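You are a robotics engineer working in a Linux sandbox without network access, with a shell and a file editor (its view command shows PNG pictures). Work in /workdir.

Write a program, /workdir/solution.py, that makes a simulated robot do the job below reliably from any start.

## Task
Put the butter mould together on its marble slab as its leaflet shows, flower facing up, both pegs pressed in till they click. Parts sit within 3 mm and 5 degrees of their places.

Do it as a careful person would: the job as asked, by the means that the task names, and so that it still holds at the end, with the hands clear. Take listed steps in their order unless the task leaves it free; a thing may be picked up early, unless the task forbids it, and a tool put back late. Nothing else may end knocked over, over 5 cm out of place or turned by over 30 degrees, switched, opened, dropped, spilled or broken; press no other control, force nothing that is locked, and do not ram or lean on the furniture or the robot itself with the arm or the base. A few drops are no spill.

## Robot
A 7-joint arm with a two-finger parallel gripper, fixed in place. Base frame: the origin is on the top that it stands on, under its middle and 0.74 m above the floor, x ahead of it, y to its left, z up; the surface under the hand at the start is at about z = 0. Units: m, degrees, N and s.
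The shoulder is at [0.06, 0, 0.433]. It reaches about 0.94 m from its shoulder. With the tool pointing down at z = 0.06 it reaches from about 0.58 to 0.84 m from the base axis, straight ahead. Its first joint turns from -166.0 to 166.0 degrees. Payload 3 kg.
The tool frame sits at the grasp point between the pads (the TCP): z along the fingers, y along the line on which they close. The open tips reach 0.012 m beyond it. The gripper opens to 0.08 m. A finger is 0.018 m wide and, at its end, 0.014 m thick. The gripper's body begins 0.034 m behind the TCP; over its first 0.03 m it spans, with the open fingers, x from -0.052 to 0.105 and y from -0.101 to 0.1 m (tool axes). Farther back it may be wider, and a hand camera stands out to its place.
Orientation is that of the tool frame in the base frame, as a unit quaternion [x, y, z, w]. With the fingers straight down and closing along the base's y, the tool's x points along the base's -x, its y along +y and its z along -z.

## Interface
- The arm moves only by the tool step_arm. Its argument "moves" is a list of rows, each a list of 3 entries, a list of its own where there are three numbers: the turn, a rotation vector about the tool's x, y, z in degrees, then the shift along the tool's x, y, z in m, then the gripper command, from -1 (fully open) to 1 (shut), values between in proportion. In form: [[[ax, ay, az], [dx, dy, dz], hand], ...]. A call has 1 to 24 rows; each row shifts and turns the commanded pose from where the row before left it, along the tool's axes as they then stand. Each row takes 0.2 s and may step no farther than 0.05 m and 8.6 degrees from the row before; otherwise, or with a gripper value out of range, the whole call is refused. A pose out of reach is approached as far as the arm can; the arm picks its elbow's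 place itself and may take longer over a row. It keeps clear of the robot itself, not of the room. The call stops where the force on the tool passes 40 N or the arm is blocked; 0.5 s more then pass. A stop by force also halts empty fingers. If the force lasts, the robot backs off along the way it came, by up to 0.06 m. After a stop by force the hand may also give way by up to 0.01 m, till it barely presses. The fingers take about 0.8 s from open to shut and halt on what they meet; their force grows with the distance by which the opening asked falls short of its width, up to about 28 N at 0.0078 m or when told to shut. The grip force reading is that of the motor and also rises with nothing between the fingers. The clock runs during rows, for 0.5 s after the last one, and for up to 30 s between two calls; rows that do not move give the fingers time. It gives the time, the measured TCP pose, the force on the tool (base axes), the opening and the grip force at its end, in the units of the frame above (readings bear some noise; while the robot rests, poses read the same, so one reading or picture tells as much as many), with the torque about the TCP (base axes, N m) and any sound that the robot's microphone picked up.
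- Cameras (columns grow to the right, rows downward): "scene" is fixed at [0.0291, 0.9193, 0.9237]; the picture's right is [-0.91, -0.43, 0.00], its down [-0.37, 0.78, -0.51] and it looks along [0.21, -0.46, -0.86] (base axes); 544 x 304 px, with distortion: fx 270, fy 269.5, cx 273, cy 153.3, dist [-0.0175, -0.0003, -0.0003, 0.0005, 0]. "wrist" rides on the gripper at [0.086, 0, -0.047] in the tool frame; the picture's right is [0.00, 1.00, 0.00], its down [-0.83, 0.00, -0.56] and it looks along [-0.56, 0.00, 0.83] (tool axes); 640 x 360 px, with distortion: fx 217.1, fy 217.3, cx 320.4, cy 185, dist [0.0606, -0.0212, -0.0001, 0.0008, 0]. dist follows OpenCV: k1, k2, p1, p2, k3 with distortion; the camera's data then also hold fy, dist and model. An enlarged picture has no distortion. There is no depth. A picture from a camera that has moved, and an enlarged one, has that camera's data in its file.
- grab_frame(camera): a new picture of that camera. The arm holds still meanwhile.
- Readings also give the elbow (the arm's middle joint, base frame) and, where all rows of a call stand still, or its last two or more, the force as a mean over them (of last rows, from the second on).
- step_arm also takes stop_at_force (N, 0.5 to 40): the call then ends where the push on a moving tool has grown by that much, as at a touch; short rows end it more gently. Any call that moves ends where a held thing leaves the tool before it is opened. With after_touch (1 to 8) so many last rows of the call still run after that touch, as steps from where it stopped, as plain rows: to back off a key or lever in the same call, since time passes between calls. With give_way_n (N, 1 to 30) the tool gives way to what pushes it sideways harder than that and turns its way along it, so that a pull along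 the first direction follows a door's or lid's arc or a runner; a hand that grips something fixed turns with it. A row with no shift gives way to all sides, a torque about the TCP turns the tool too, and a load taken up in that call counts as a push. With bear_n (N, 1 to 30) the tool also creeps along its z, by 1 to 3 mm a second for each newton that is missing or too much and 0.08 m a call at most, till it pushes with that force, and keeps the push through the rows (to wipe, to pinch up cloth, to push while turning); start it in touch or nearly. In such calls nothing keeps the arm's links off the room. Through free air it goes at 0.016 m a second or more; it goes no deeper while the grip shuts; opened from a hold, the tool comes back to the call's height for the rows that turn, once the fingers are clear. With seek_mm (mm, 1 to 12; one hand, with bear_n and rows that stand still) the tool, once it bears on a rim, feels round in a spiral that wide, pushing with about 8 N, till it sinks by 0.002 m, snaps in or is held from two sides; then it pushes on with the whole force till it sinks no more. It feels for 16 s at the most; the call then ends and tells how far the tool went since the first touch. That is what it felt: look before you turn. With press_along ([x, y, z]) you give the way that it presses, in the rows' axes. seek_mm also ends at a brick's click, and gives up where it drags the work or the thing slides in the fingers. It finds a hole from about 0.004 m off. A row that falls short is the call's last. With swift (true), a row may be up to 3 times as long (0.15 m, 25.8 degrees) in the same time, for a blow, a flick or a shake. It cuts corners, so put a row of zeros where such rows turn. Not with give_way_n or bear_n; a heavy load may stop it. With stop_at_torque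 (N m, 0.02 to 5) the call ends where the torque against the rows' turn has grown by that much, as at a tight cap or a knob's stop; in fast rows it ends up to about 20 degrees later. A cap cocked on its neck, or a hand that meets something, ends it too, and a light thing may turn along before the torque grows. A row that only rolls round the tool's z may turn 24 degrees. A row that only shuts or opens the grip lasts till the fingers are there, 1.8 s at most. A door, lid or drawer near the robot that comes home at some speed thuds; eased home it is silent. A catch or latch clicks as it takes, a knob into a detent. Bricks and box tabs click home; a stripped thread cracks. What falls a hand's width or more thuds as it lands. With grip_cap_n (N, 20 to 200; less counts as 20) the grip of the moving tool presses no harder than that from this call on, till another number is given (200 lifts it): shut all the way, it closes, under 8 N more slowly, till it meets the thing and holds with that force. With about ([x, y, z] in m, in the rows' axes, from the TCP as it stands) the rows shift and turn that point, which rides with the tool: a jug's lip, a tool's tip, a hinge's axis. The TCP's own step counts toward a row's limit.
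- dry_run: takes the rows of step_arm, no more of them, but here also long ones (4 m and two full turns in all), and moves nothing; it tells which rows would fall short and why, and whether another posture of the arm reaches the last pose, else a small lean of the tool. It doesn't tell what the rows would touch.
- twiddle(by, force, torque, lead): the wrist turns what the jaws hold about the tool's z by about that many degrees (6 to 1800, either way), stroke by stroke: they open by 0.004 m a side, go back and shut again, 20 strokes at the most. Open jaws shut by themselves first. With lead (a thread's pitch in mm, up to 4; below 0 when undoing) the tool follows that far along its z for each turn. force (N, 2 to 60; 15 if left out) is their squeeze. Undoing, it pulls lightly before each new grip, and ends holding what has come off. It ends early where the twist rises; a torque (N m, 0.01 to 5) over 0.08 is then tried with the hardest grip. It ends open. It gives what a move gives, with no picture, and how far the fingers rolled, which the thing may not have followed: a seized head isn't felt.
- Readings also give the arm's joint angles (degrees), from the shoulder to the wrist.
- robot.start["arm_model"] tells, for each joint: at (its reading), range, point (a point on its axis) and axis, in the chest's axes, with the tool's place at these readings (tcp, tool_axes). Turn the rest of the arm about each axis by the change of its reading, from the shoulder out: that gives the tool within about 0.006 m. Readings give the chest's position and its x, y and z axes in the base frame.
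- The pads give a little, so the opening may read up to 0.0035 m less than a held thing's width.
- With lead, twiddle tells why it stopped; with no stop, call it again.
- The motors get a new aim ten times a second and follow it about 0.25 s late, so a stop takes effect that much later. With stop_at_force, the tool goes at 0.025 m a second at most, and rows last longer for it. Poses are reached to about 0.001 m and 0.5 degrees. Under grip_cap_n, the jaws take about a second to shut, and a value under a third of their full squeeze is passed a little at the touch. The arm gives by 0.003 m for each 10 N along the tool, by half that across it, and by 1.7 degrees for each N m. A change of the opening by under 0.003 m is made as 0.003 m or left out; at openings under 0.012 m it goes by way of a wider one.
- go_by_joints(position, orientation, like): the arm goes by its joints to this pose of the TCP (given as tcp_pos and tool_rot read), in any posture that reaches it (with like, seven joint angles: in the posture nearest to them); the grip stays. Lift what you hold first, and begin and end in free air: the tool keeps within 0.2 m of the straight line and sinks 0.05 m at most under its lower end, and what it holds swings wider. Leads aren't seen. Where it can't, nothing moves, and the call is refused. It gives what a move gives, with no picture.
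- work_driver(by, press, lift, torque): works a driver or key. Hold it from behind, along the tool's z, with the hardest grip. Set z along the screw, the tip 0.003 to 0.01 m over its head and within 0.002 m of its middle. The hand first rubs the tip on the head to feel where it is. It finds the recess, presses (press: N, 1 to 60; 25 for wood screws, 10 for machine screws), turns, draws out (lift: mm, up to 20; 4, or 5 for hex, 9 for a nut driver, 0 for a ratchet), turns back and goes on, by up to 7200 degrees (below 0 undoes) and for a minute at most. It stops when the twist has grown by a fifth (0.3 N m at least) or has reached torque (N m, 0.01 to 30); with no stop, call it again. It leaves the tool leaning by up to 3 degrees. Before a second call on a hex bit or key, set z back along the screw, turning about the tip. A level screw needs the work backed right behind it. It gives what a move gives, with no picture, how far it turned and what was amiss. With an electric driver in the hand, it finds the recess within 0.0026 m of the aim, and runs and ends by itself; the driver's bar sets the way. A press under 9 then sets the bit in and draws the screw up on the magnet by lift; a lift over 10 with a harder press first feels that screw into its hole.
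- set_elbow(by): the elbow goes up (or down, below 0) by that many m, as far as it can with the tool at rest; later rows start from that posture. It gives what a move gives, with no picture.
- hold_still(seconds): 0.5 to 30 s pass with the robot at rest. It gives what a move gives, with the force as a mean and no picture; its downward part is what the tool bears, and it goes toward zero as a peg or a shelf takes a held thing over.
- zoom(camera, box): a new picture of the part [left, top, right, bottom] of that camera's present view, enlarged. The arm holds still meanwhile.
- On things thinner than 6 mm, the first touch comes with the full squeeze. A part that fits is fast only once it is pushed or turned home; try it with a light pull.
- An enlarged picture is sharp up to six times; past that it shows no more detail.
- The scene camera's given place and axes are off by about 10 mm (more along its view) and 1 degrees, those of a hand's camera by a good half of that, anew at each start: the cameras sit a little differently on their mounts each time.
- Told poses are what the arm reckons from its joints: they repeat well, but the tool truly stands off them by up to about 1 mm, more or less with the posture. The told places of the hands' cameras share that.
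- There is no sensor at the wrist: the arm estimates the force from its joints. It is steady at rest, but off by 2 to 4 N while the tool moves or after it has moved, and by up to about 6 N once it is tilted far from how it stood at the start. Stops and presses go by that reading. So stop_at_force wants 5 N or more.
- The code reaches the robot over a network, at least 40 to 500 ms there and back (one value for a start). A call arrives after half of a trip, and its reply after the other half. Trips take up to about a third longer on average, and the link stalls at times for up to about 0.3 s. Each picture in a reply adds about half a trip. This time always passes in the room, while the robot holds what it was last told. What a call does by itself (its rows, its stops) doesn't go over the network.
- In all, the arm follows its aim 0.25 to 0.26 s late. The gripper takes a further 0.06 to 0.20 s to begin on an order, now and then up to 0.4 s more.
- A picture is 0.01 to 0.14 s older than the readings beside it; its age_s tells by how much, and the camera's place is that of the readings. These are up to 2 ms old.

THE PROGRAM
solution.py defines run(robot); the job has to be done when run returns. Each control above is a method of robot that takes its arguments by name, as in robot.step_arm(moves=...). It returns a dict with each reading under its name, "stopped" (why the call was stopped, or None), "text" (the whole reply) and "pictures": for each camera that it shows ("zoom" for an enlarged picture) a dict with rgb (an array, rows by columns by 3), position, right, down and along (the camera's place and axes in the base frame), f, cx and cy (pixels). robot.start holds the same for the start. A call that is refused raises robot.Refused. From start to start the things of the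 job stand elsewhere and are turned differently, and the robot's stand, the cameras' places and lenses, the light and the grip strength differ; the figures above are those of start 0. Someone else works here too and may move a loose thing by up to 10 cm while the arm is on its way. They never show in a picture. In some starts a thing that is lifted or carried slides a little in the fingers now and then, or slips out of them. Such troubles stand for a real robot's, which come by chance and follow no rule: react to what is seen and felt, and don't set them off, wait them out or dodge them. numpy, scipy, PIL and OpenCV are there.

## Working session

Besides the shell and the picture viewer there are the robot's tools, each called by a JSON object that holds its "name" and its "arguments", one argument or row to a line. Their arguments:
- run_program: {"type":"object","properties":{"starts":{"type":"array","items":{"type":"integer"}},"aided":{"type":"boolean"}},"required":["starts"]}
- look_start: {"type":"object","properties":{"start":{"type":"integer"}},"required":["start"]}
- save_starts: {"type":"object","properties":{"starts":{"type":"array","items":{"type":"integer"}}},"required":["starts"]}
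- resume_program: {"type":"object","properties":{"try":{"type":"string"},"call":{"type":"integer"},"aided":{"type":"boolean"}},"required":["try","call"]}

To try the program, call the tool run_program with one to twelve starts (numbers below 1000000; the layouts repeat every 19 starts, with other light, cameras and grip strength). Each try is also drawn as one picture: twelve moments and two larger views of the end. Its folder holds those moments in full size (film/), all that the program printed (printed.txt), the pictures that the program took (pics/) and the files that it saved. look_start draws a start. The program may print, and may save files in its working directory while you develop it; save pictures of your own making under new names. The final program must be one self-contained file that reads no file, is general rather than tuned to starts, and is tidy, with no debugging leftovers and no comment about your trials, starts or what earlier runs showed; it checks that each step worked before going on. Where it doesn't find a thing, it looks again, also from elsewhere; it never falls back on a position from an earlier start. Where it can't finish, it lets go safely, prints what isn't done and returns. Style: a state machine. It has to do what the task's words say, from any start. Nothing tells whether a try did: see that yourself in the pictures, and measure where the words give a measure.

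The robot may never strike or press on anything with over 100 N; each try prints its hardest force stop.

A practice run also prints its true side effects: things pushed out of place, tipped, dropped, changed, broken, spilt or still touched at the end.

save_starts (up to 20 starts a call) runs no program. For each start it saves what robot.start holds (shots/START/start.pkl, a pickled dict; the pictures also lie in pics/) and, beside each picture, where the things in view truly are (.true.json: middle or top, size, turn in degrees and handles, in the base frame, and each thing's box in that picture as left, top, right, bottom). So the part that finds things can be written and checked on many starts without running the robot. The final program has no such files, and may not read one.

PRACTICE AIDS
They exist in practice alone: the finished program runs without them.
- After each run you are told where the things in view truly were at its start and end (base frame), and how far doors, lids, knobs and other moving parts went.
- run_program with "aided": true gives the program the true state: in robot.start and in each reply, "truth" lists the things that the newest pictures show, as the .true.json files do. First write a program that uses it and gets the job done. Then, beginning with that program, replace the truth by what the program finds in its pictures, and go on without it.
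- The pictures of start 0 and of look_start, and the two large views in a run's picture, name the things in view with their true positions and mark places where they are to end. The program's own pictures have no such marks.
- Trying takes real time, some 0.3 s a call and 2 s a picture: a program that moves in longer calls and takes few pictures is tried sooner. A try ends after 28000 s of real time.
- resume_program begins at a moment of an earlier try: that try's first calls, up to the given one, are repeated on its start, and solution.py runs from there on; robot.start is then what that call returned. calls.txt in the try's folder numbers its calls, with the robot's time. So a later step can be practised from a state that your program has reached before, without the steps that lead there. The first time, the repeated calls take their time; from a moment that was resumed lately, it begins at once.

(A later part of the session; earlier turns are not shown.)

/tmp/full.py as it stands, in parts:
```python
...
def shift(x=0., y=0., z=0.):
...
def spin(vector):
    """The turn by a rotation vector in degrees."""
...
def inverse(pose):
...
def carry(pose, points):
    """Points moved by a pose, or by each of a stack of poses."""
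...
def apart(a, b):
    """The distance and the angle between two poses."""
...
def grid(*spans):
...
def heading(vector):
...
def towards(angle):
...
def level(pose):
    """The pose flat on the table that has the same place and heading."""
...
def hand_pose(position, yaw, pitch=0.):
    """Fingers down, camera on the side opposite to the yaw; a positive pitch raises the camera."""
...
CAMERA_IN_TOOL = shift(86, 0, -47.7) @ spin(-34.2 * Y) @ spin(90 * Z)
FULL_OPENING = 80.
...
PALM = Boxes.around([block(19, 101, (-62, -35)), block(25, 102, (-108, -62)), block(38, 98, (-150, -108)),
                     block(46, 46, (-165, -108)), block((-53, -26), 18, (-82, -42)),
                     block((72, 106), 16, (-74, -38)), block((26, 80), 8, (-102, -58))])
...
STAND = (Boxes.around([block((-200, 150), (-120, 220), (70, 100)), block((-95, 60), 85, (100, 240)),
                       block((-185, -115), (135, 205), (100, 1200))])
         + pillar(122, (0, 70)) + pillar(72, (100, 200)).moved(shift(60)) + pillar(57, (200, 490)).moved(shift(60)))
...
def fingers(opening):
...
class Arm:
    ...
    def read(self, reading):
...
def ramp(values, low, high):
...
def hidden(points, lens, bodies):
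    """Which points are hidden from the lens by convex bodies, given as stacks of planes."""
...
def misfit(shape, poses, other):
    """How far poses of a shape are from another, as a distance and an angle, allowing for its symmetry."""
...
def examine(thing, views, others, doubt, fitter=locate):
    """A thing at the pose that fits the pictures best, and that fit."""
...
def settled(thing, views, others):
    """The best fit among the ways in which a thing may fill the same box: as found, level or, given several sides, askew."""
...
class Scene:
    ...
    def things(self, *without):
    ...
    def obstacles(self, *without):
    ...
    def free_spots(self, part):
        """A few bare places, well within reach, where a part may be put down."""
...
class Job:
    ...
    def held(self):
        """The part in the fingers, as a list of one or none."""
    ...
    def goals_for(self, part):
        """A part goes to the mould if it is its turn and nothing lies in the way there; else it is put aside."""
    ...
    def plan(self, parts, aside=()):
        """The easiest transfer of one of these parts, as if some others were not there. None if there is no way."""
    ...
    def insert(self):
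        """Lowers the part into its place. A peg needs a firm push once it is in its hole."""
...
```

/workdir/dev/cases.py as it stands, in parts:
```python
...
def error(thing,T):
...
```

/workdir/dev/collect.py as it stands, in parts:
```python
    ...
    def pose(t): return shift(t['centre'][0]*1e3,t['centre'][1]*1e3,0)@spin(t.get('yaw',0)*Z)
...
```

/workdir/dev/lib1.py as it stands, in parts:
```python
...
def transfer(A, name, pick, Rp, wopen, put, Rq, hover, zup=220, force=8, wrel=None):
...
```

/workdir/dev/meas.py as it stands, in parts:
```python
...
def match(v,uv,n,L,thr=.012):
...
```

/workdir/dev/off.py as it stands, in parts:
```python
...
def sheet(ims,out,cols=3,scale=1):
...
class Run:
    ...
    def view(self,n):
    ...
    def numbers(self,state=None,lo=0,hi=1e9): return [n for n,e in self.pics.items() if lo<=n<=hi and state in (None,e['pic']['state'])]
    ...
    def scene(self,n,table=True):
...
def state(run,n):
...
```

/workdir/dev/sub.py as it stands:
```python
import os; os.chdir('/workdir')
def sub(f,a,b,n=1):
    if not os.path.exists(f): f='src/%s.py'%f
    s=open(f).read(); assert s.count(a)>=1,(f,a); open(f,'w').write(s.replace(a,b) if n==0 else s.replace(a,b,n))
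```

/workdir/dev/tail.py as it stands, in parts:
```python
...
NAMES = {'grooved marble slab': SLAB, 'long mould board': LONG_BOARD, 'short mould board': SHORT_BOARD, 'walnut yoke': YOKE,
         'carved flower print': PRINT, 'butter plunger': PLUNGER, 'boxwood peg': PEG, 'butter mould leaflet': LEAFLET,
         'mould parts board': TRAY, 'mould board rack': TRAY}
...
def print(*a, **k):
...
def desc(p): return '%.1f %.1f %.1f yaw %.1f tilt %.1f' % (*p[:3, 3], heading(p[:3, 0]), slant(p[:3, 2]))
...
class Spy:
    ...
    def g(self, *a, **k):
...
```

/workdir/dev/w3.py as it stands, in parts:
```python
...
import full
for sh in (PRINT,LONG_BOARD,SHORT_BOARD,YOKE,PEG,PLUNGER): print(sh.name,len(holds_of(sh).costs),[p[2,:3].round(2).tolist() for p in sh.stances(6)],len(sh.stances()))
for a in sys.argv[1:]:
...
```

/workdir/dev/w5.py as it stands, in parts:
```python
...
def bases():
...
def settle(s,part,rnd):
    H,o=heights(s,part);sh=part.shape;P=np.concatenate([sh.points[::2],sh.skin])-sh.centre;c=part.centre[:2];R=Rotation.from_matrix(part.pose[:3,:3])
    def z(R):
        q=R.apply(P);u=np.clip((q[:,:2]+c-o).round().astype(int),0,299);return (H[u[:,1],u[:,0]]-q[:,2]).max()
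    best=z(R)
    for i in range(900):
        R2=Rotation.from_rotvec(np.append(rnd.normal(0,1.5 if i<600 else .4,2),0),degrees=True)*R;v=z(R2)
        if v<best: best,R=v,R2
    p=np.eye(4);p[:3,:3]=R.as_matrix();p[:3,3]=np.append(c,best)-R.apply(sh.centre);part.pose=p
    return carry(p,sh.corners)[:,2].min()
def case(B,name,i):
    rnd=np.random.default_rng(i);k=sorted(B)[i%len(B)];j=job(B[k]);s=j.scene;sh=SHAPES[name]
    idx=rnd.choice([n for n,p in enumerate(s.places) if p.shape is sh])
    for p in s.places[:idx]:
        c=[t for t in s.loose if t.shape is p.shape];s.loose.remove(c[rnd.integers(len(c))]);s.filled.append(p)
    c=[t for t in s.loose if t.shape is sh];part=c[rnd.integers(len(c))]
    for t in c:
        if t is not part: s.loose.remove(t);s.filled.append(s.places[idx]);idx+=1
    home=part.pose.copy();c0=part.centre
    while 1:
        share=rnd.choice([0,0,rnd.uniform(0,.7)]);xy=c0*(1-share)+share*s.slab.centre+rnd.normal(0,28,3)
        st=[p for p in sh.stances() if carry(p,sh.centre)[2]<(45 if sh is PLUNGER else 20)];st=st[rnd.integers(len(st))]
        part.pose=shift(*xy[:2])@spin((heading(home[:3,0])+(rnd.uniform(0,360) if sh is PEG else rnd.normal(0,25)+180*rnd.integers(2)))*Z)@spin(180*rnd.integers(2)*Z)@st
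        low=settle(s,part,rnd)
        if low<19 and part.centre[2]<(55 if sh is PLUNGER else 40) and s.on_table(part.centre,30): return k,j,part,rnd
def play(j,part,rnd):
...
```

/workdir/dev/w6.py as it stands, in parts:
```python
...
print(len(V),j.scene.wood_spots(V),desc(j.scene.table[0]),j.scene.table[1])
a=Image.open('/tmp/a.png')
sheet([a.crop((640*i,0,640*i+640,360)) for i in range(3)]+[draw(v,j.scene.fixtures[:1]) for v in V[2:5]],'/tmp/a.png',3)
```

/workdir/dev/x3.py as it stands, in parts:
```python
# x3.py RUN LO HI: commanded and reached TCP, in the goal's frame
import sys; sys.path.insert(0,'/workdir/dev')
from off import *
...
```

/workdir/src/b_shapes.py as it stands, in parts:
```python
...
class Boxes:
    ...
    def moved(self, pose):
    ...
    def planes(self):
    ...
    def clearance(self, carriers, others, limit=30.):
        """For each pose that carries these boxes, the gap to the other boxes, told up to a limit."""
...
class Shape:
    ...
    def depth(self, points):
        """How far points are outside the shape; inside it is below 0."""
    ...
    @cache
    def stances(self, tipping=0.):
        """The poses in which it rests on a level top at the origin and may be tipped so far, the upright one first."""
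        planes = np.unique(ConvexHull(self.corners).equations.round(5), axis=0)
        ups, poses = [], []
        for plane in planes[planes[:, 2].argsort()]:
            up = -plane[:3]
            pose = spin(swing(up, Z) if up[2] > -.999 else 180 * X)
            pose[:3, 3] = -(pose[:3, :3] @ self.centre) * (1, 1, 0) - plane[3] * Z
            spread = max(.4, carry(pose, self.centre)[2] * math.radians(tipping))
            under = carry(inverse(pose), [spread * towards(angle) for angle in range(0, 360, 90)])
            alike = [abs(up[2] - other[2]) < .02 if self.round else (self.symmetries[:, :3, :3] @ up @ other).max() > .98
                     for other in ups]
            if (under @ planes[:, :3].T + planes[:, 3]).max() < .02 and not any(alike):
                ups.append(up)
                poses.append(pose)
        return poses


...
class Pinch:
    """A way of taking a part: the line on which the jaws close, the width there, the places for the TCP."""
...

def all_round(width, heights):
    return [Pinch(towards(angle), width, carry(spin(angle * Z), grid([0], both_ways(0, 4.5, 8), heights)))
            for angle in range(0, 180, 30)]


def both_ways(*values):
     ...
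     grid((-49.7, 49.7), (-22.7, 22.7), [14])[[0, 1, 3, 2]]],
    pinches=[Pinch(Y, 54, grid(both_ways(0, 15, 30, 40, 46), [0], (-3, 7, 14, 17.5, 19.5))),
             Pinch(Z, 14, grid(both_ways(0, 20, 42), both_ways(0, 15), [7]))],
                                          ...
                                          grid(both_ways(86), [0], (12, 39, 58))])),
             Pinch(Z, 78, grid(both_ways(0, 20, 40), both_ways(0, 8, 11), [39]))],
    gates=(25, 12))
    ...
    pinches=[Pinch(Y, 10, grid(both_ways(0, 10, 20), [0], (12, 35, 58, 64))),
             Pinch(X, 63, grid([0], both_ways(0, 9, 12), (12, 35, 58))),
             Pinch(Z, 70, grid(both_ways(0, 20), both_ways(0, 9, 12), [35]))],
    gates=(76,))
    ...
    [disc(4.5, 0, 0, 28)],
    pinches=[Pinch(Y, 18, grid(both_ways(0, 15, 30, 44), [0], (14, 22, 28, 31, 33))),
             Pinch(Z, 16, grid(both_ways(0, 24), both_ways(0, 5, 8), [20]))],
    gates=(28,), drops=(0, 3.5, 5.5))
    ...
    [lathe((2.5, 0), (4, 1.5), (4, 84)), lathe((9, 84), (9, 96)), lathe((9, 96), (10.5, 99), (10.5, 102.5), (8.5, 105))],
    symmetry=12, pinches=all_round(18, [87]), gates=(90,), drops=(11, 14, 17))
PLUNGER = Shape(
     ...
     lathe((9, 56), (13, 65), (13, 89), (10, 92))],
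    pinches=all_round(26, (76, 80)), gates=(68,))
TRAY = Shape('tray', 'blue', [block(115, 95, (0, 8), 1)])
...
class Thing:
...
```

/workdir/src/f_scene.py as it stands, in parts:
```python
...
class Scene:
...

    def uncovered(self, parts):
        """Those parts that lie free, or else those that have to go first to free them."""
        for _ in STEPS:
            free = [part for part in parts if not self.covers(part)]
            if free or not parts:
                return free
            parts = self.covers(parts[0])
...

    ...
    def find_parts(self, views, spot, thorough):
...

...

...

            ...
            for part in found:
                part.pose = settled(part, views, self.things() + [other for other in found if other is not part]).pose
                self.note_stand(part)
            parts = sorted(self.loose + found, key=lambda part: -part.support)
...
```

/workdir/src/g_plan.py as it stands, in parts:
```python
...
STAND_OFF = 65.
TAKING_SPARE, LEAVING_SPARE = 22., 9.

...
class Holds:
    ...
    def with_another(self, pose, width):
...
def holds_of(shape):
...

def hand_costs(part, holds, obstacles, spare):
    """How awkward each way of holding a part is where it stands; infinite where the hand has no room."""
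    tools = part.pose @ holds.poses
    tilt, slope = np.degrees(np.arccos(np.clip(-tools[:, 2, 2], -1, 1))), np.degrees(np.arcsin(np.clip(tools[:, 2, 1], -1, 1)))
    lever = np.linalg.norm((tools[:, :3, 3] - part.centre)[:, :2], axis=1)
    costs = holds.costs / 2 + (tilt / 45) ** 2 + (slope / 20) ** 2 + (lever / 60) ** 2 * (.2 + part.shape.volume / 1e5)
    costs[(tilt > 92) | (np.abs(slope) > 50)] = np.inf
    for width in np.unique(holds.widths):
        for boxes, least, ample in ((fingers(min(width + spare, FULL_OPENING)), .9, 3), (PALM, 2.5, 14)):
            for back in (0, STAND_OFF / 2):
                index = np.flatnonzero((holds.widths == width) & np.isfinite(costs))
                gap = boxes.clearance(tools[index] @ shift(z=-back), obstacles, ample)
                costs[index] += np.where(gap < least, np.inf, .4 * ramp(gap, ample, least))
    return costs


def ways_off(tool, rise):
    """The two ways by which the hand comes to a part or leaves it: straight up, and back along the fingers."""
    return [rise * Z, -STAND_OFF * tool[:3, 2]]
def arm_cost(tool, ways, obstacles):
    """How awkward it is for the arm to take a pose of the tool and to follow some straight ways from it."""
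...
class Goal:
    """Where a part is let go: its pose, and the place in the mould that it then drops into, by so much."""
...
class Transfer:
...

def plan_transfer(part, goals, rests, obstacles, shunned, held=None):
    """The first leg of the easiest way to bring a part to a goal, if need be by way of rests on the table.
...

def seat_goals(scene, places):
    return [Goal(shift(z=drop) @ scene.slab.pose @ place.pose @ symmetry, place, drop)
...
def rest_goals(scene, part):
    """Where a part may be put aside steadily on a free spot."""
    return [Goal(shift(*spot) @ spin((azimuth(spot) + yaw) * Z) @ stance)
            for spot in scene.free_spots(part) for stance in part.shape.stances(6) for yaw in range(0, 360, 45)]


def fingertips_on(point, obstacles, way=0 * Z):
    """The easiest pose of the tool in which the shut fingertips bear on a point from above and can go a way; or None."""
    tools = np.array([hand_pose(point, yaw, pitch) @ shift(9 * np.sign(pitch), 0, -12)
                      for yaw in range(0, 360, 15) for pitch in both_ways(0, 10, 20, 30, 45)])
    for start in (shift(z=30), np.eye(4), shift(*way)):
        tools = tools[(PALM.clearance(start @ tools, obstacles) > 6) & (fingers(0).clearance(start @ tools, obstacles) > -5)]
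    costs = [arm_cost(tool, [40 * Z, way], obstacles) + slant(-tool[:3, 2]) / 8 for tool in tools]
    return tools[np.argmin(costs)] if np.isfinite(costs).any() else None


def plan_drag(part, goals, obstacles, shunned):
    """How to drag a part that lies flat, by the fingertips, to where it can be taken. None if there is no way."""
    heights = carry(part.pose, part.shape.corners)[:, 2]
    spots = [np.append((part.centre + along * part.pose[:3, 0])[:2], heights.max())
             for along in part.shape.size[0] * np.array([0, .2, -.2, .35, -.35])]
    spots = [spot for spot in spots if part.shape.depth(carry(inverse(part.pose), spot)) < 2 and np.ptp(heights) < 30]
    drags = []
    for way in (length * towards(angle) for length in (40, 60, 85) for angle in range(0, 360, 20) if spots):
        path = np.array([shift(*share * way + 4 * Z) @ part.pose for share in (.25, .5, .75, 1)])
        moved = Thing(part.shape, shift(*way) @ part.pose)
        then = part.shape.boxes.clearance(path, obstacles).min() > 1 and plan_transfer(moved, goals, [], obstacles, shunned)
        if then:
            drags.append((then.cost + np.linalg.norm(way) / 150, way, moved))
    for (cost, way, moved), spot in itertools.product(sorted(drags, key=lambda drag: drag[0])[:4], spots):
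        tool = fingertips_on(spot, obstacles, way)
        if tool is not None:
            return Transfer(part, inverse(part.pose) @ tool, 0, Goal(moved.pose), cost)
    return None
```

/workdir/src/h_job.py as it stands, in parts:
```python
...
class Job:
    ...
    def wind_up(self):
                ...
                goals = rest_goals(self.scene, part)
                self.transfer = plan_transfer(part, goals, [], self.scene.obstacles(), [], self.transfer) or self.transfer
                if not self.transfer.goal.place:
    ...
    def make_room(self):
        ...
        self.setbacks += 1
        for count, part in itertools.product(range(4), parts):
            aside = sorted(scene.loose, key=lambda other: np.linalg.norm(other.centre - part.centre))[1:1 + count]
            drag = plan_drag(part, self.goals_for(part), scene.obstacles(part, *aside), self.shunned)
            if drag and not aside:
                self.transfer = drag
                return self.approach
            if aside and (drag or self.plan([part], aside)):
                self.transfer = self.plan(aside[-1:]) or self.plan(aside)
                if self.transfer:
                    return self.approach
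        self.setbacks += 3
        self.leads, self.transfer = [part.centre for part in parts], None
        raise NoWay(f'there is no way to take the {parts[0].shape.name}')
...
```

```bash
cd /workdir; cat > /tmp/e2.py <<'E'
import sys;sys.path.insert(0,'/workdir/dev')
from sub import sub
sub('b_shapes','''def all_round(width, heights):
    return [Pinch(towards(angle), width, carry(spin(angle * Z), grid([0], both_ways(0, 4.5, 8), heights)))
            for angle in range(0, 180, 30)]''','''def all_round(width, offsets, heights):
    return [Pinch(towards(angle), width, carry(spin(angle * Z), grid([0], both_ways(*offsets), heights)))
            for angle in range(0, 180, 30)]''')
sub('b_shapes','pinches=all_round(18, [87]),','pinches=all_round(18, (0, 4.5, 8), [87]) + all_round(20.5, (0, 6, 10), [97]),\n   ')
sub('b_shapes','all_round(26, (76, 80))','all_round(26, (0, 4.5, 8), (76, 80))')
sub('b_shapes','(-3, 7, 14, 17.5, 19.5)','(-5.5, -3, 7, 14, 17.5, 19.5)')
sub('b_shapes','grid(both_ways(0, 20, 40), both_ways(0, 8, 11), [39])','grid(both_ways(0, 20, 40, 62), both_ways(0, 8, 10, 12), [39])')
sub('b_shapes','Pinch(X, 63, grid([0], both_ways(0, 9, 12), (12, 35, 58)))','Pinch(X, 63, grid([0], both_ways(0, 9, 10.5, 12), (12, 35, 58)))')
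sub('b_shapes','Pinch(Z, 70, grid(both_ways(0, 20), both_ways(0, 9, 12), [35]))','Pinch(Z, 70, grid(both_ways(0, 20), both_ways(0, 9, 10.5, 12), [35]))')
sub('b_shapes','''(14, 22, 28, 31, 33))),
             Pinch(Z, 16, grid(both_ways(0, 24), both_ways(0, 5, 8), [20]))],''','''(-3, 7, 14, 22, 28, 31, 33))),
             Pinch(Z, 16, grid(both_ways(0, 24), both_ways(0, 5, 8, 13), [20])),
             Pinch(Z, 28, grid(both_ways(47), both_ways(0, 6, 10, 14), [14]))],''')
sub('b_shapes','''    @cache
    def stances(self, tipping=0.):
        """The poses in which it rests on a level top at the origin and may be tipped so far, the upright one first."""''','''    def squared(self, pose):
        """The same pose, but a round shape is rolled so that one of its pinches is level."""
        return pose @ spin(heading(pose[2, :2]) * Z) if self.round else pose

    @cached_property
    def stances(self):
        """The poses in which it rests on a level top at the origin and may be tipped by 3 degrees, the upright one first."""''')
sub('b_shapes','spread = max(.4, carry(pose, self.centre)[2] * math.radians(tipping))','spread = carry(pose, self.centre)[2] * math.radians(3)')
sub('b_shapes','                poses.append(pose)\n        return poses','                poses.append(self.squared(pose))\n        return poses')
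sub('d_vision_find','shape.stances(6)','shape.stances')
s=open('src/g_plan.py').read()
a=s.index('def hand_costs');b=s.index('def ways_off')
s=s[:a]+'''def hand_costs(part, holds, obstacles, spare):
    """How awkward each way of holding a part is where it stands; infinite where the hand has no room."""
    tools = part.pose @ holds.poses
    tilt, slope = np.degrees(np.arccos(np.clip(-tools[:, 2, 2], -1, 1))), np.degrees(np.arcsin(np.clip(tools[:, 2, 1], -1, 1)))
    lever = np.linalg.norm((tools[:, :3, 3] - part.centre)[:, :2], axis=1)
    costs = holds.costs / 2 + (tilt / 45) ** 2 + (slope / 20) ** 2 + (lever / 60) ** 2 * (.2 + part.shape.volume / 1e5)
    costs[(tilt > 92) | (np.abs(slope) > 50)] = np.inf
    for width in np.unique(holds.widths):
        narrow, wide = (fingers(min(width + extra, FULL_OPENING)) for extra in (LEAST_SPARE, spare))
        for boxes, least, ample, fine in ((narrow, .9, .9, np.inf), (PALM, 2.5, 14, np.inf), (wide, .9, 3, 1.5)):
            for back in (0, STAND_OFF / 2):
                index = np.flatnonzero((holds.widths == width) & np.isfinite(costs))
                gap = boxes.clearance(tools[index] @ shift(z=-back), obstacles, ample)
                costs[index] += np.where(gap < least, fine, .4 * ramp(gap, ample + 1e-6, least) * (ample > least))
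    return costs


'''+s[b:]
a=s.index('def plan_transfer');b=s.index('def seat_goals')
s=s[:a]+'''def plan_transfer(starts, goals, rests, obstacles, shunned, held=None):
    """The first leg of the easiest way to bring a part from one of some starts to a goal, if need be by way of rests.

    Until a promising way needs it, the cost of the arm's posture is guessed from similar poses. None if there is no way.
    """
    shape, middling, regrip = starts[0].shape, .7, 3.
    holds = holds_of(shape).with_another(held.hold, held.width) if held else holds_of(shape)
    stops = [*(Goal(part.pose) for part in starts), *goals, *rests]
    first_goal, first_rest = len(starts), len(starts) + len(goals)
    costs, guesses = np.array([stop_costs(stop, starts[0], holds, obstacles) for stop in stops]) + middling, {}
    kinds, checked = np.zeros(costs.shape, int), np.zeros(costs.shape, bool)
    for stop, row, kind in zip(stops, np.isfinite(costs), kinds):
        kind[row] = ((stop.pose @ holds.poses[row])[:, :3] / (.2, .2, .2, 70)).round().reshape(-1, 12) @ 7 ** np.arange(12)
    if held:
        costs[0, :-1], costs[0, -1], checked[0, -1] = np.inf, 0, True
    for _ in range(1000):
        values = np.repeat([np.inf, 0, np.inf], [len(starts), len(goals), len(rests)])
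        for _ in range(4 if rests else 1):
            onward = (costs + values[:, None]).min(0)
            values[first_rest:] = regrip + (costs[first_rest:] + onward).min(1)
        totals = (costs[:first_goal] + onward).min(1)
        steps, here = [], totals.argmin()
        if np.isinf(totals[here]):
            break
        while values[here]:
            hold = (costs[here] + onward).argmin()
            steps += [(here, hold), (here := (costs[:, hold] + values).argmin(), hold)]
        unchecked = [step for step in steps if not checked[step]]
        if not unchecked:
            (start, hold), (there, _) = steps[:2]
            return Transfer(starts[start], holds.poses[hold], holds.widths[hold], stops[there], sum(costs[step] for step in steps))
        for step in unchecked:
            tool, guess = stops[step[0]].pose @ holds.poses[step[1]], guesses.get(kinds[step], middling)
            cost = arm_cost(tool, ways_off(tool, max(50, stops[step[0]].hover + 15)), obstacles)
            costs[step] += cost - guess + 2.5 * sum(max(apart(tool, other)) < 17 for other in shunned)
            checked[step] = True
            if np.isfinite(guess):
                guesses[kinds[step]] = cost + .01 if guess > 6 else min(cost + .01, guess + 6)
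                costs[(kinds == kinds[step]) & ~checked & np.isfinite(costs)] += guesses[kinds[step]] - guess
    return None


'''+s[b:]
s=s.replace('''def plan_transfer(''','''def stop_costs(stop, part, holds, obstacles):
    """How awkward each hold is for a part at a stop. At the mould the camera should also see the part's foot."""
    costs = hand_costs(Thing(part.shape, stop.pose), holds, obstacles, LEAST_SPARE if stop.place else TAKING_SPARE)
    if stop.place:
        lenses = (shift(z=stop.hover) @ stop.pose @ holds.poses @ CAMERA_IN_TOOL)[np.isfinite(costs), :3, 3]
        costs[np.isfinite(costs)] += hidden(lenses, stop.pose[:3, 3] + (10 - stop.drop) * Z, [obstacles.planes()])
        costs += stop.drop / 6 + apart(part.pose, stop.pose)[1] / 180
    return costs


def plan_transfer(''').replace('LEAVING_SPARE','LEAST_SPARE').replace('part.shape.stances(6)','part.shape.stances')
a=s.index('def fingertips_on')
s=s[:a]+'''def fingertips_on(point, obstacles, way=0 * Z):
    """The easiest pose of the tool in which the shut fingertips bear on a point from above and can go a way; or None."""
    best, least = None, np.inf
    for lean in (0, 10, 20, 30, 45):
        tools = np.array([hand_pose(point, yaw, pitch) @ shift(9 * np.sign(pitch), 0, -12)
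                          for yaw in range(0, 360, 15) for pitch in both_ways(lean)])
        for start in (shift(z=30), np.eye(4), shift(*way)):
            tools = tools[(PALM.clearance(start @ tools, obstacles) > 6) & (fingers(0).clearance(start @ tools, obstacles) > -5)]
        for tool in tools if lean / 8 < least else ():
            cost = arm_cost(tool, [40 * Z, way], obstacles) + lean / 8
            if cost < least:
                best, least = tool, cost
    return best


def tops_of(part):
    """Points on top of a part that lies more or less flat, its middle first."""
    length = part.pose[:3, part.shape.size.argmax()] * part.shape.size.max()
    rays = [part.centre + along * length + grid([0], [0], np.arange(20, 0, -.5)) for along in (0, .2, -.2, .35, -.35)]
    depths = [part.shape.depth(carry(inverse(part.pose), ray)) for ray in rays]
    return [ray[np.argmax(depth < .5)] for ray, depth in zip(rays, depths) if depth[0] > 0 > depth.min()]


def plan_drag(part, goals, rests, obstacles, shunned):
    """How to drag a part by the fingertips to where it can be taken. None if there is no way."""
    ways = [length * towards(angle) for length in (45, 85) for angle in range(0, 360, 20)]
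    paths = [np.array([shift(*share * way + 4 * Z) @ part.pose for share in (.25, .5, .75, 1)]) for way in ways]
    ends = [Thing(part.shape, shift(*way) @ part.pose) for way, path in zip(ways, paths)
            if part.shape.boxes.clearance(path, obstacles).min() > 1]
    for _ in range(4):
        then = ends and tops_of(part) and plan_transfer(ends, goals, rests, obstacles, shunned)
        if not then:
            break
        for top in tops_of(part):
            tool = fingertips_on(top, obstacles, (then.part.pose - part.pose)[:3, 3])
            if tool is not None:
                return Transfer(part, inverse(part.pose) @ tool, 0, Goal(then.part.pose), then.cost)
        ends = [end for end in ends if apart(end.pose, then.part.pose)[0] > 42]
    return None
'''
open('src/g_plan.py','w').write(s)
sub('h_job','LEAVING_SPARE','LEAST_SPARE',0)
sub('h_job','plan_transfer(part, goals, [],','plan_transfer([part], goals, [],')
sub('h_job','plan_transfer(part, goals, rests,','plan_transfer([part], goals, rests,')
sub('h_job','''        for count, part in itertools.product(range(4), parts):
            aside = sorted(scene.loose, key=lambda other: np.linalg.norm(other.centre - part.centre))[1:1 + count]
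            drag = plan_drag(part, self.goals_for(part), scene.obstacles(part, *aside), self.shunned)
            if drag and not aside:
                self.transfer = drag
                return self.approach
            if aside and (drag or self.plan([part], aside)):
                self.transfer = self.plan(aside[-1:]) or self.plan(aside)
                if self.transfer:
                    return self.approach
''','''        for count, part in itertools.product(range(4), parts):
            goals, aside = self.goals_for(part), scene.neighbours(part)[:count]
            if len(aside) < count or not goals:
                continue
            rests = rest_goals(scene, part) if goals[0].place else []
            self.transfer = ((aside and self.plan([part], aside))
                             or plan_drag(part, goals, rests, scene.obstacles(part, *aside), self.shunned))
            if self.transfer and aside:
                self.transfer = self.plan(aside[-1:]) or self.plan(aside)
            if self.transfer:
                return self.approach
''')
sub('f_scene','''    def uncovered(self''','''    def neighbours(self, part):
        """The loose parts that may hinder the hand at a part, the nearest first; pegs are the last to be moved."""
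        far = {other: np.linalg.norm(other.centre - part.centre) for other in self.loose if other is not part}
        return sorted((other for other in far if far[other] < 200), key=lambda other: far[other] + 100 * other.shape.round)

    def uncovered(self''')
sub('f_scene','''                part.pose = settled(part, views, self.things() + [other for other in found if other is not part]).pose
''','''                others = self.things() + [other for other in found if other is not part]
                part.pose = part.shape.squared(settled(part, views, others).pose)
''')
sub('dev/w5.py','sh.stances()','sh.stances')
sub('dev/w5.py','part.pose=p\n','part.pose=sh.squared(p)\n')
E
python /tmp/e2.py; cd dev; export OMP_NUM_THREADS=1; sed -i 's/sh.stances(6)/sh.stances/; s/,len(sh.stances())//' w3.py; python w3.py 034_91:229 034_83:438 034_86:152
```

```text
flower print 2280 [[0.0, 0.0, 1.0], [1.0, 0.0, 0.0], [0.0, 1.0, 0.0], [0.0, 0.0, -1.0]]
long board 1274 [[0.0, 0.0, 1.0], [1.0, 0.0, 0.0], [0.0, -1.0, 0.0], [0.0, 1.0, 0.0], [-1.0, 0.0, 0.0], [0.0, 0.0, -1.0]]
short board 2378 [[0.0, 0.0, 1.0], [1.0, 0.0, 0.0], [0.0, -1.0, 0.0]]
yoke 2572 [[0.0, 0.0, 1.0], [1.0, 0.0, 0.0], [0.0, 1.0, 0.0], [0.0, 0.0, -1.0]]
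peg 2768 [[1.0, -0.0, 0.07], [0.0, 0.0, -1.0]]
plunger 2134 [[0.0, 0.0, 1.0], [0.0, 0.98, -0.19], [0.88, 0.0, -0.48], [0.0, 0.0, -1.0]]
034_91:229 yoke 15.8 -393.9 28.0 yaw -51.9 tilt 179.4 spots [array([ -80, -450,    0]), array([400, 330,   0]), array([-180, -350,    0])] unknown 63
 hand ok 26 tilts (array([ 0., 10., 20., 30., 40., 50., 60.]), array([8, 4, 6, 4, 2, 1, 1]))
 arm ok 26 (array([ 0., 10., 20., 30., 40., 50., 60.]), array([8, 4, 6, 4, 2, 1, 1]))
 plan 11.610970965979693 2.365647315979004
034_83:438 peg 420.9 -173.8 18.4 yaw 105.7 tilt 92.1 spots [array([ 360, -330,    0]), array([ 220, -310,    0]), array([  80, -310,    0])] unknown 64
 hand ok 6 tilts (array([ 0., 10.]), array([2, 4]))
 arm ok 6 (array([ 0., 10.]), array([2, 4]))
 plan 8.545654354032136 9.208132982254028
034_86:152 long board 520.5 96.3 22.7 yaw -136.5 tilt 89.6 spots [array([400, 350,   0]), array([300, 250,   0]), array([480, 470,   0])] unknown 62
 hand ok 118 tilts (array([ 0., 10., 20., 30., 40.]), array([30, 44, 20, 15,  9]))
 arm ok 118 (array([ 0., 10., 20., 30., 40.]), array([30, 44, 20, 15,  9]))
 plan 10.264095751281602 1.8855116367340088
```

```bash
cd /workdir/dev; export OMP_NUM_THREADS=1; (V=1 timeout 560 python w5.py 0 yoke,short_board,long_board 24 > /tmp/o0 2>&1 &) ; sleep 3; V=1 timeout 560 python w5.py 1 peg,flower_print,plunger 20 > /tmp/o1 2>&1; sleep 2; cat /tmp/o0 /tmp/o1 | sed 's/  */ /g; s/\. / /g' | cut -c1-170
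```

```text
yoke 0 L0 [289 109 22.] up [0.1 0 1 ] 1s OK seat w18 t5>10 c4
yoke 2 L2 [295 95 22.] up [ 0.1 -0 1 ] 0s OK seat w18 t4>0 c4
yoke 4 L4 [ 239 -126 18.] up [0 0 1.] 29s OK plun:rest w26 t0>0 c1 | drag w0 t0>0 c4 | seat w18 t0>0 c4
yoke 6 L6 [244 176 9.] up [0 1 0.] 4s OK rest w16 t10>80 c11 | seat w18 t60>30 c6
yoke 8 L8 [214 75 19.] up [ 0 0 -1.] 4s OK rest w18 t20>70 c11 | seat w18 t50>40 c6
yoke 10 L10 [ 106 -278 26.] up [0 0 1.] 0s OK seat w18 t20>20 c4
yoke 12 L12 [ 325 -205 22.] up [0.1 0 1 ] 0s OK seat w18 t14>10 c3
yoke 14 L14 [279 17 18.] up [ 0 0 -1.] 5s OK rest w18 t0>0 c12 | rest w18 t40>50 c9 | seat w18 t60>30 c6
yoke 16 L16 [ 125 -361 22.] up [0.1 0 1 ] 6s OK drag w0 t30>30 c4 | seat w18 t10>10 c3
yoke 18 L18 [ 104 -245 26.] up [-0 0 1.] 1s OK seat w18 t20>20 c6
yoke 20 L1 [ 229 -226 17.] up [0 1 0.] 5s OK rest w16 t10>10 c9 | rest w16 t40>50 c9 | seat w18 t60>30 c6
yoke 22 L3 [ 118 -364 18.] up [-0 0 -1.] 3s OK rest w18 t10>80 c11 | seat w18 t60>30 c6
## yoke 12 of 12 58s
short 0 L0 [233 689 24.] up [-0 -1 -0.] 4s OK rest w70 t0>0 c6 | rest w63 t50>40 c5 | seat w10 t0>0 c1
short 2 L2 [173 863 9.] up [-0 -1 0.1] 7s FAIL 
short 4 L4 [464 47 23.] up [-0 -1 -0.] 4s OK rest w70 t1>0 c7 | rest w63 t20>70 c6 | seat w10 t0>0 c0
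short 6 L6 [246 822 24.] up [-0 -1 -0.] 29s FAIL 
short 8 L8 [229 571 23.] up [-0 -1 0.] 2s OK rest w63 t60>30 c5 | seat w10 t0>0 c1
short 10 L10 [567 225 23.] up [-0 -1 -0.] 2s OK rest w63 t50>40 c6 | seat w10 t20>20 c1
short 12 L12 [281 399 23.] up [ 0 -1 -0.] 2s OK rest w63 t20>70 c7 | seat w10 t10>10 c2
short 14 L14 [172 586 5.] up [ 0 -1 0.] 2s OK rest w63 t10>80 c5 | seat w10 t0>0 c0
short 16 L16 [470 151 20.] up [ 0.1 -0.9 0.4] 2s OK rest w63 t39>30 c5 | seat w10 t10>10 c2
short 18 L18 [377 193 10.] up [ 0 -1 -0.1] 3s OK rest w63 t18>80 c8 | seat w10 t20>20 c1
short 20 L1 [188 355 23.] up [ 0 -1 0.] 2s OK rest w63 t49>40 c6 | seat w10 t30>30 c2
short 22 L3 [441 144 16.] up [ 0.1 -1 0.2] 2s OK rest w63 t17>60 c5 | seat w10 t20>20 c2
## short board 10 of 12 62s
long 0 L0 [359 729 24.] up [-0 -1 -0.] 2s OK rest w78 t30>60 c9 | seat w12 t70>20 c4
long 2 L2 [310 749 24.] up [ 0 -1 -0.] 5s OK drag w0 t0>0 c9 | rest w78 t20>70 c9 | seat w12 t70>20 c4
long 4 L4 [487 -9 32.] up [0.1 1 0 ] 2s OK rest w78 t35>60 c9 | seat w12 t70>20 c5
long 6 L6 [315 743 25.] up [-0 1 -0.] 24s OK shor:rest w10 t20>20 c1 | drag w0 t0>0 c10 | rest w78 t10>80 c10 | seat w12 t60>30 c5
long 8 L8 [333 582 28.] up [ 0 -1 0.] 2s OK rest w78 t22>70 c8 | seat w12 t70>20 c4
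long 10 L10 [572 76 24.] up [-0 1 0.] 2s OK rest w78 t30>60 c9 | seat w12 t70>20 c5
long 12 L12 [392 482 39.] up [ 0.1 -0.9 -0.4] 2s OK rest w78 t34>60 c10 | seat w12 t70>20 c5
long 14 L14 [320 551 24.] up [ 0 1 -0.] 5s OK drag w0 t0>0 c8 | rest w78 t21>60 c8 | seat w12 t70>20 c4
long 16 L16 [513 70 24.] up [-0 -1 -0.] 5s OK drag w0 t0>0 c7 | rest w78 t35>60 c9 | seat w12 t70>20 c5
long 18 L18 [408 31 27.] up [0 1 0.] 2s OK rest w78 t28>60 c10 | seat w12 t70>20 c5
long 20 L1 [294 322 27.] up [ 0 -1 0.] 2s OK rest w78 t32>60 c8 | seat w12 t60>30 c5
long 22 L3 [552 40 24.] up [ 0 1 -0.] 2s OK rest w78 t30>60 c9 | seat w12 t70>20 c5
## long board 12 of 12 57s
peg 1 L1 [ 333 -200 16.] up [ 1 -0 0.1] 33s OK drag w0 t0>0 c9 | seat w18 t27>60 c9
peg 3 L3 [ 202 -246 22.] up [ 1 0 -0.1] 39s OK drag w0 t30>30 c7 | seat w20 t16>70 c7
peg 5 L5 [ 400 -116 15.] up [ 1 0 -0.2] 35s FAIL 
peg 7 L7 [ 349 -141 28.] up [ 1 0 -0.3] 20s OK drag w0 t0>0 c7 | seat w20 t30>60 c7
peg 9 L9 [ 136 -430 25.] up [ 1 0 -0.3] 24s OK rest w18 t5>24 c7 | seat w20 t36>50 c6
peg 11 L11 [361 65 16.] up [1 0 0.1] 24s OK drag w0 t0>0 c9 | seat w20 t16>70 c9
peg 13 L13 [ 144 -326 25.] up [ 1 -0 -0.3] 28s OK rest w18 t6>14 c7 | seat w20 t36>50 c6
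peg 15 L15 [ 151 -397 17.] up [ 1 -0 0.1] 27s OK rest w18 t6>6 c8 | seat w20 t36>50 c7
peg 17 L17 [317 129 16.] up [1 0 0.1] 9s OK seat w20 t6>80 c10
peg 19 L0 [388 90 11.] up [ 1 -0 -0.] 17s OK drag w0 t0>0 c7 | seat w20 t21>70 c7
## peg 9 of 10 256s
flowe 1 L1 [226 -31 23.] up [-0.2 -0 -1 ] 19s OK plun:rest w26 t20>20 c1 | drag w0 t0>0 c17 | rest w54 t20>80 c17 | seat w54 t80>10 c10
flowe 3 L3 [ 179 -217 15.] up [0 0 1.] 0s OK seat w54 t0>0 c7
flowe 5 L5 [252 -11 15.] up [ 0 0 -1.] 6s OK drag w0 t20>20 c13 | rest w54 t10>80 c13 | seat w54 t50>40 c5
flowe 7 L7 [282 44 26.] up [-0.2 0.1 -1 ] 2s OK rest w54 t19>80 c11 | seat w54 t50>40 c5
flowe 9 L9 [ 150 -222 15.] up [0 0 1.] 0s OK seat w54 t20>20 c4
flowe 11 L11 [297 180 23.] up [-0 0.2 1 ] 0s OK seat w54 t12>0 c4
flowe 13 L13 [ 82 -207 13.] up [ 0 -0.2 -1 ] 2s OK rest w54 t30>60 c11 | seat w54 t50>40 c6
flowe 15 L15 [ 169 -212 15.] up [-0 0 -1.] 2s OK rest w54 t30>60 c11 | seat w54 t50>40 c5
flowe 17 L17 [245 240 29.] up [-0.3 -0 1 ] 0s OK seat w54 t16>0 c2
flowe 19 L0 [272 260 14.] up [ 0 0 -1.] 2s OK rest w54 t10>80 c10 | seat w54 t50>40 c5
## flower print 10 of 10 35s
plung 1 L1 [314 -33 52.] up [ 0.9 0 -0.5] 11s OK drag w0 t0>0 c9 | rest w26 t29>90 c9 | seat w26 t20>20 c3
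plung 3 L3 [ 214 -274 28.] up [0 0 1.] 1s OK seat w26 t20>20 c1
plung 5 L5 [385 -20 29.] up [0 0 1.] 1s OK seat w26 t10>10 c1
plung 7 L7 [347 58 51.] up [-0.4 0.9 0.2] 0s OK seat w26 t60>20 c4
plung 9 L9 [ 256 -283 29.] up [0 0 1.] 1s OK seat w26 t20>20 c1
plung 11 L11 [323 246 55.] up [ 1 -0 0.] 0s OK seat w26 t47>50 c7
plung 13 L13 [ 237 -276 32.] up [-0 -1 -0.2] 2s FAIL 
plung 15 L15 [ 249 -293 28.] up [-0 -0 1.] 2s OK seat w26 t21>20 c1
plung 17 L17 [286 339 40.] up [ 0.2 -0.1 1 ] 0s OK seat w26 t2>10 c1
plung 19 L0 [356 275 28.] up [0 0 1.] 0s OK seat w26 t0>0 c1
## plunger 9 of 10 20s
```

```bash
cd /workdir; cat > /tmp/e3.py <<'E'
import sys;sys.path.insert(0,'/workdir/dev')
from sub import sub
sub('g_plan','''    length = part.pose[:3, part.shape.size.argmax()] * part.shape.size.max()
    rays = [part.centre + along * length + grid([0], [0], np.arange(20, 0, -.5)) for along in (0, .2, -.2, .35, -.35)]
''','''    _, width, length = (part.pose[:3, :3] * part.shape.size).T[part.shape.size.argsort()]
    offsets = [0 * Z, *(share * length for share in (.2, -.2, .35, -.35)), .3 * width, -.3 * width]
    rays = [part.centre + offset + grid([0], [0], np.arange(20, -10, -.5)) for offset in offsets]
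''')
sub('g_plan','for lean in (0, 10, 20, 30, 45):','for lean in (0, 10, 20, 30, 42, 52, 60):')
E
python /tmp/e3.py; cd dev; cat > w8.py <<'E'
from w5 import *
B=bases();ims=[]
for a in sys.argv[1:]:
    name,i=a.split(':');lay,j,part,rnd=case(B,name.replace('_',' '),int(i));s=j.scene;ob=s.obstacles(part)
    h=holds_of(part.shape);c=hand_costs(part,h,ob,22);T=part.pose@h.poses;ok=np.flatnonzero(np.isfinite(c))
    print(a,desc(part.pose),'hand',len(ok),'arm',sum(np.isfinite(arm_cost(T[i],ways_off(T[i],50),ob)) for i in ok[:150]),'tops',[(t.round(),fingertips_on(t,ob) is not None) for t in tops_of(part)],'litter',len(s.litter),'spots',s.free_spots(part))
    print(play(j,part,rnd))
    im=Image.new('RGB',(600,600),'white');D=ImageDraw.Draw(im);c0=part.centre
    def px(p): return ((p[0]-c0[0])*1.2+300,300-(p[1]-c0[1])*1.2)
    for Bx,col in [(s.unknown,'gray'),(STAND,'black')]+[(t.boxes,'green' if t is part else 'blue' if t in s.fixtures else 'red') for t in s.things()]:
        for p,hh in zip(Bx.poses,Bx.halves):
            c=carry(p,grid((-1,1),(-1,1),(-1,1))*hh)[:,:2];c=c[ConvexHull(c,qhull_options='QJ').vertices];D.polygon([px(x) for x in c],outline=col)
    ims.append(im)
sheet(ims,'/tmp/a.png',4,.8)
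E
export OMP_NUM_THREADS=1; python w8.py short_board:2 short_board:6 peg:5 plunger:13 | sed 's/array//g; s/  */ /g'
```

```text
short_board:2 139.0 870.6 5.0 yaw -102.5 tilt 83.1 hand 146 arm 0 tops [(([173., 863., 15.]), False), (([186., 860., 16.]), False), (([159., 866., 13.]), False), (([197., 858., 18.]), False), (([149., 868., 12.]), False), (([169., 845., 15.]), False), (([177., 882., 15.]), False)] litter 0 spots [([ 40, 490, 0]), ([ 20, 630, 0]), ([180, 470, 0])]
(False, [])
short_board:6 280.1 831.8 23.9 yaw 105.4 tilt 90.2 hand 268 arm 0 tops [(([246., 822., 29.]), False), (([233., 819., 29.]), False), (([260., 826., 29.]), False), (([223., 816., 29.]), False), (([270., 829., 29.]), False), (([241., 841., 29.]), False), (([251., 804., 29.]), False)] litter 0 spots [([ 40, 490, 0]), ([ 40, 630, 0]), ([100, 370, 0])]
(False, [])
peg:5 343.7 -72.8 26.7 yaw -37.5 tilt 99.2 hand 0 arm 0 tops [(([ 400., -116., 20.]), True), (([ 417., -129., 21.]), True), (([ 384., -104., 23.]), True), (([372., -94., 25.]), True)] litter 0 spots [([ 40, 470, 0]), ([ 360, -330, 0]), ([ 220, -310, 0])]
(False, [])
plunger:13 243.8 -294.7 36.6 yaw 20.3 tilt 103.2 hand 0 arm 0 tops [(([ 237., -276., 44.]), True), (([ 228., -251., 35.]), True)] litter 0 spots [([400, 330, 0]), ([ -80, -450, 0]), ([-160, -330, 0])]
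(False, [])
```

View /tmp/a.png

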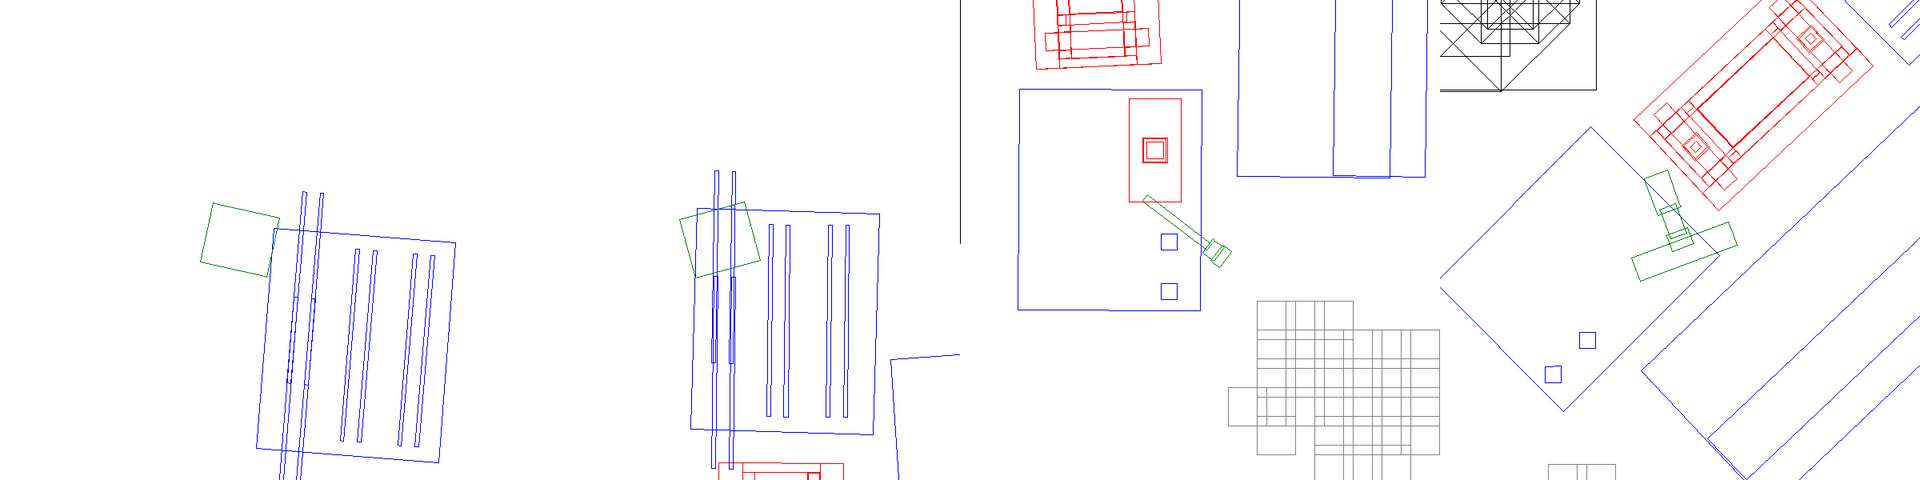

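```bash
cd /workdir; cat > /tmp/e4.py <<'E'
import sys;sys.path.insert(0,'/workdir/dev')
from sub import sub
sub('b_shapes','''    symmetry=12, pinches=all_round(18, (0, 4.5, 8), [87]) + all_round(20.5, (0, 6, 10), [97]),
''','''    symmetry=12,
    pinches=all_round(18, (0, 4.5, 8), [87]) + all_round(20.5, (0, 6, 10), [97]) + all_round(8, [6], [55]),
''')
sub('b_shapes','''    pinches=all_round(26, (0, 4.5, 8), (76, 80)), gates''','''    pinches=[*all_round(26, (0, 4.5, 8), (76, 80)), Pinch(Z, 14, grid(both_ways(35), both_ways(12, 22), [7]))],
    gates''')
sub('g_plan','(0, 10, 20, 30, 42, 52, 60)','(0, 10, 20, 30, 45)')
E
python /tmp/e4.py; cd dev; cat > w9.py <<'E'
from cases import *
import full
for d in sorted(sum((glob.glob('/workdir/runs/%s_*'%b) for b in sys.argv[1:]),[])):
    name=d.split('/')[-1];L=open(d+'/log.txt').read().split('\n');R=None
    for i,l in enumerate(L):
        if 'approach: the' in l and 'not where' in l:
            k=[int(re.match(r'APPROACH #(\d+)',x).group(1)) for x in L[:i] if x.startswith('APPROACH')][-1]
            R=R or Run(name);j=state(name,k);R.eye.mount,R.eye.cast=j.eye.mount,j.eye.cast;s=j.scene
            for t in s.loose+s.fixtures+s.places+[s.slab]: vars(t).setdefault('slack',False)
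            n=R.numbers('approach',k)[0];V=[R.view(n)];part=j.transfer.part
            T=R.pics[n]['reply'].get('truth') or [];T=T if isinstance(T,list) else T['things'];T=[t for t in T if t['name'] in NAMES]
            f,fit=examine(part,V,s.things(part),np.array([4,4,1,1,1,3]));g=settled(f,V,s.things(part))
            print(name,k,part.shape.name,'was %.0f/%.0f'%error(part,T),part.pose[2,:3].round(1),'| ex %.0f/%.0f'%error(f,T),'%.2f %.0f'%(fit.support,fit.evidence),'mis %.0f/%.0f'%misfit(f.shape,f.pose,part.pose),'| set %.0f/%.0f'%error(g,T),'%.2f'%g.support,'mis %.0f/%.0f'%misfit(f.shape,g.pose,part.pose))
E
OMP_NUM_THREADS=1 python w9.py 026 028 034
```

```text
026_start39 253 yoke was 80/1 [-0.  0.  1.] | ex 83/1 0.24 -30 mis 7/4 | set 83/1 0.23 mis 7/4
026_start39 304 peg was 241/86 [-0.6  0.8  0.1] | ex 247/86 0.45 3 mis 8/2 | set 247/87 0.50 mis 8/2
026_start39 385 peg was 143/0 [0. 0. 1.] | ex 144/0 0.41 -3 mis 3/1 | set 144/0 0.42 mis 3/1
026_start53 97 long board was 2/2 [-0. -0.  1.] | ex 1/0 0.75 91 mis 1/1 | set 2/0 0.72 mis 1/180
026_start53 106 long board was 1/0 [-0.  0.  1.] | ex 1/0 0.64 55 mis 0/0 | set 2/180 0.89 mis 1/180
028_start39 254 short board was 126/1 [ 0. -0.  1.] | ex 118/1 0.76 31 mis 8/0 | set 119/1 0.77 mis 8/1
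028_start57 310 peg was 202/1 [0. 0. 1.] | ex 200/2 0.49 8 mis 3/0 | set 200/2 0.50 mis 3/0
028_start57 334 peg was 185/90 [-0.6 -0.8 -0.1] | ex 176/90 0.33 -15 mis 9/0 | set 176/83 0.38 mis 48/179
028_start57 654 yoke was 12/177 [-0. -0. -1.] | ex 12/176 0.62 38 mis 2/2 | set 12/0 0.69 mis 8/180
028_start57 679 yoke was 10/0 [ 1.  0. -0.] | ex 7/0 0.74 45 mis 4/0 | set 8/2 0.73 mis 3/177
028_start57 713 peg was 287/2 [ 0. -0.  1.] | ex 288/2 0.45 2 mis 4/1 | set 288/2 0.45 mis 4/1
028_start57 772 peg was 231/93 [-0.7  0.7 -0.1] | ex 234/93 0.51 11 mis 8/1 | set 234/86 0.61 mis 46/179
028_start65 103 long board was 1/0 [-0.  0.  1.] | ex 1/0 0.70 84 mis 0/1 | set 0/0 0.81 mis 1/180
028_start73 207 yoke was 9/81 [0.  0.2 1. ] | ex 9/81 0.59 22 mis 1/0 | set 8/89 0.62 mis 1/9
034_start78 186 short board was 9/86 [-0.   0.1  1. ] | ex 14/87 0.61 37 mis 7/4 | set 14/88 0.61 mis 7/4
034_start78 235 short board was 6/89 [ 0.  0. -1.] | ex 8/88 0.83 120 mis 7/2 | set 8/88 0.83 mis 7/2
034_start78 320 short board was 6/87 [-0.1  0.   1. ] | ex 11/87 0.50 13 mis 9/1 | set 11/89 0.52 mis 10/3
034_start83 86 long board was 2/1 [0.  0.5 0.9] | ex 1/0 0.85 90 mis 1/1 | set 2/0 0.83 mis 2/180
034_start83 97 long board was 3/1 [ 0.  -0.5  0.9] | ex 2/1 0.69 53 mis 2/1 | set 2/0 0.87 mis 3/180
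034_start85 142 long board was 1/0 [-0. -0.  1.] | ex 2/0 0.64 58 mis 0/0 | set 2/180 0.94 mis 1/180
```

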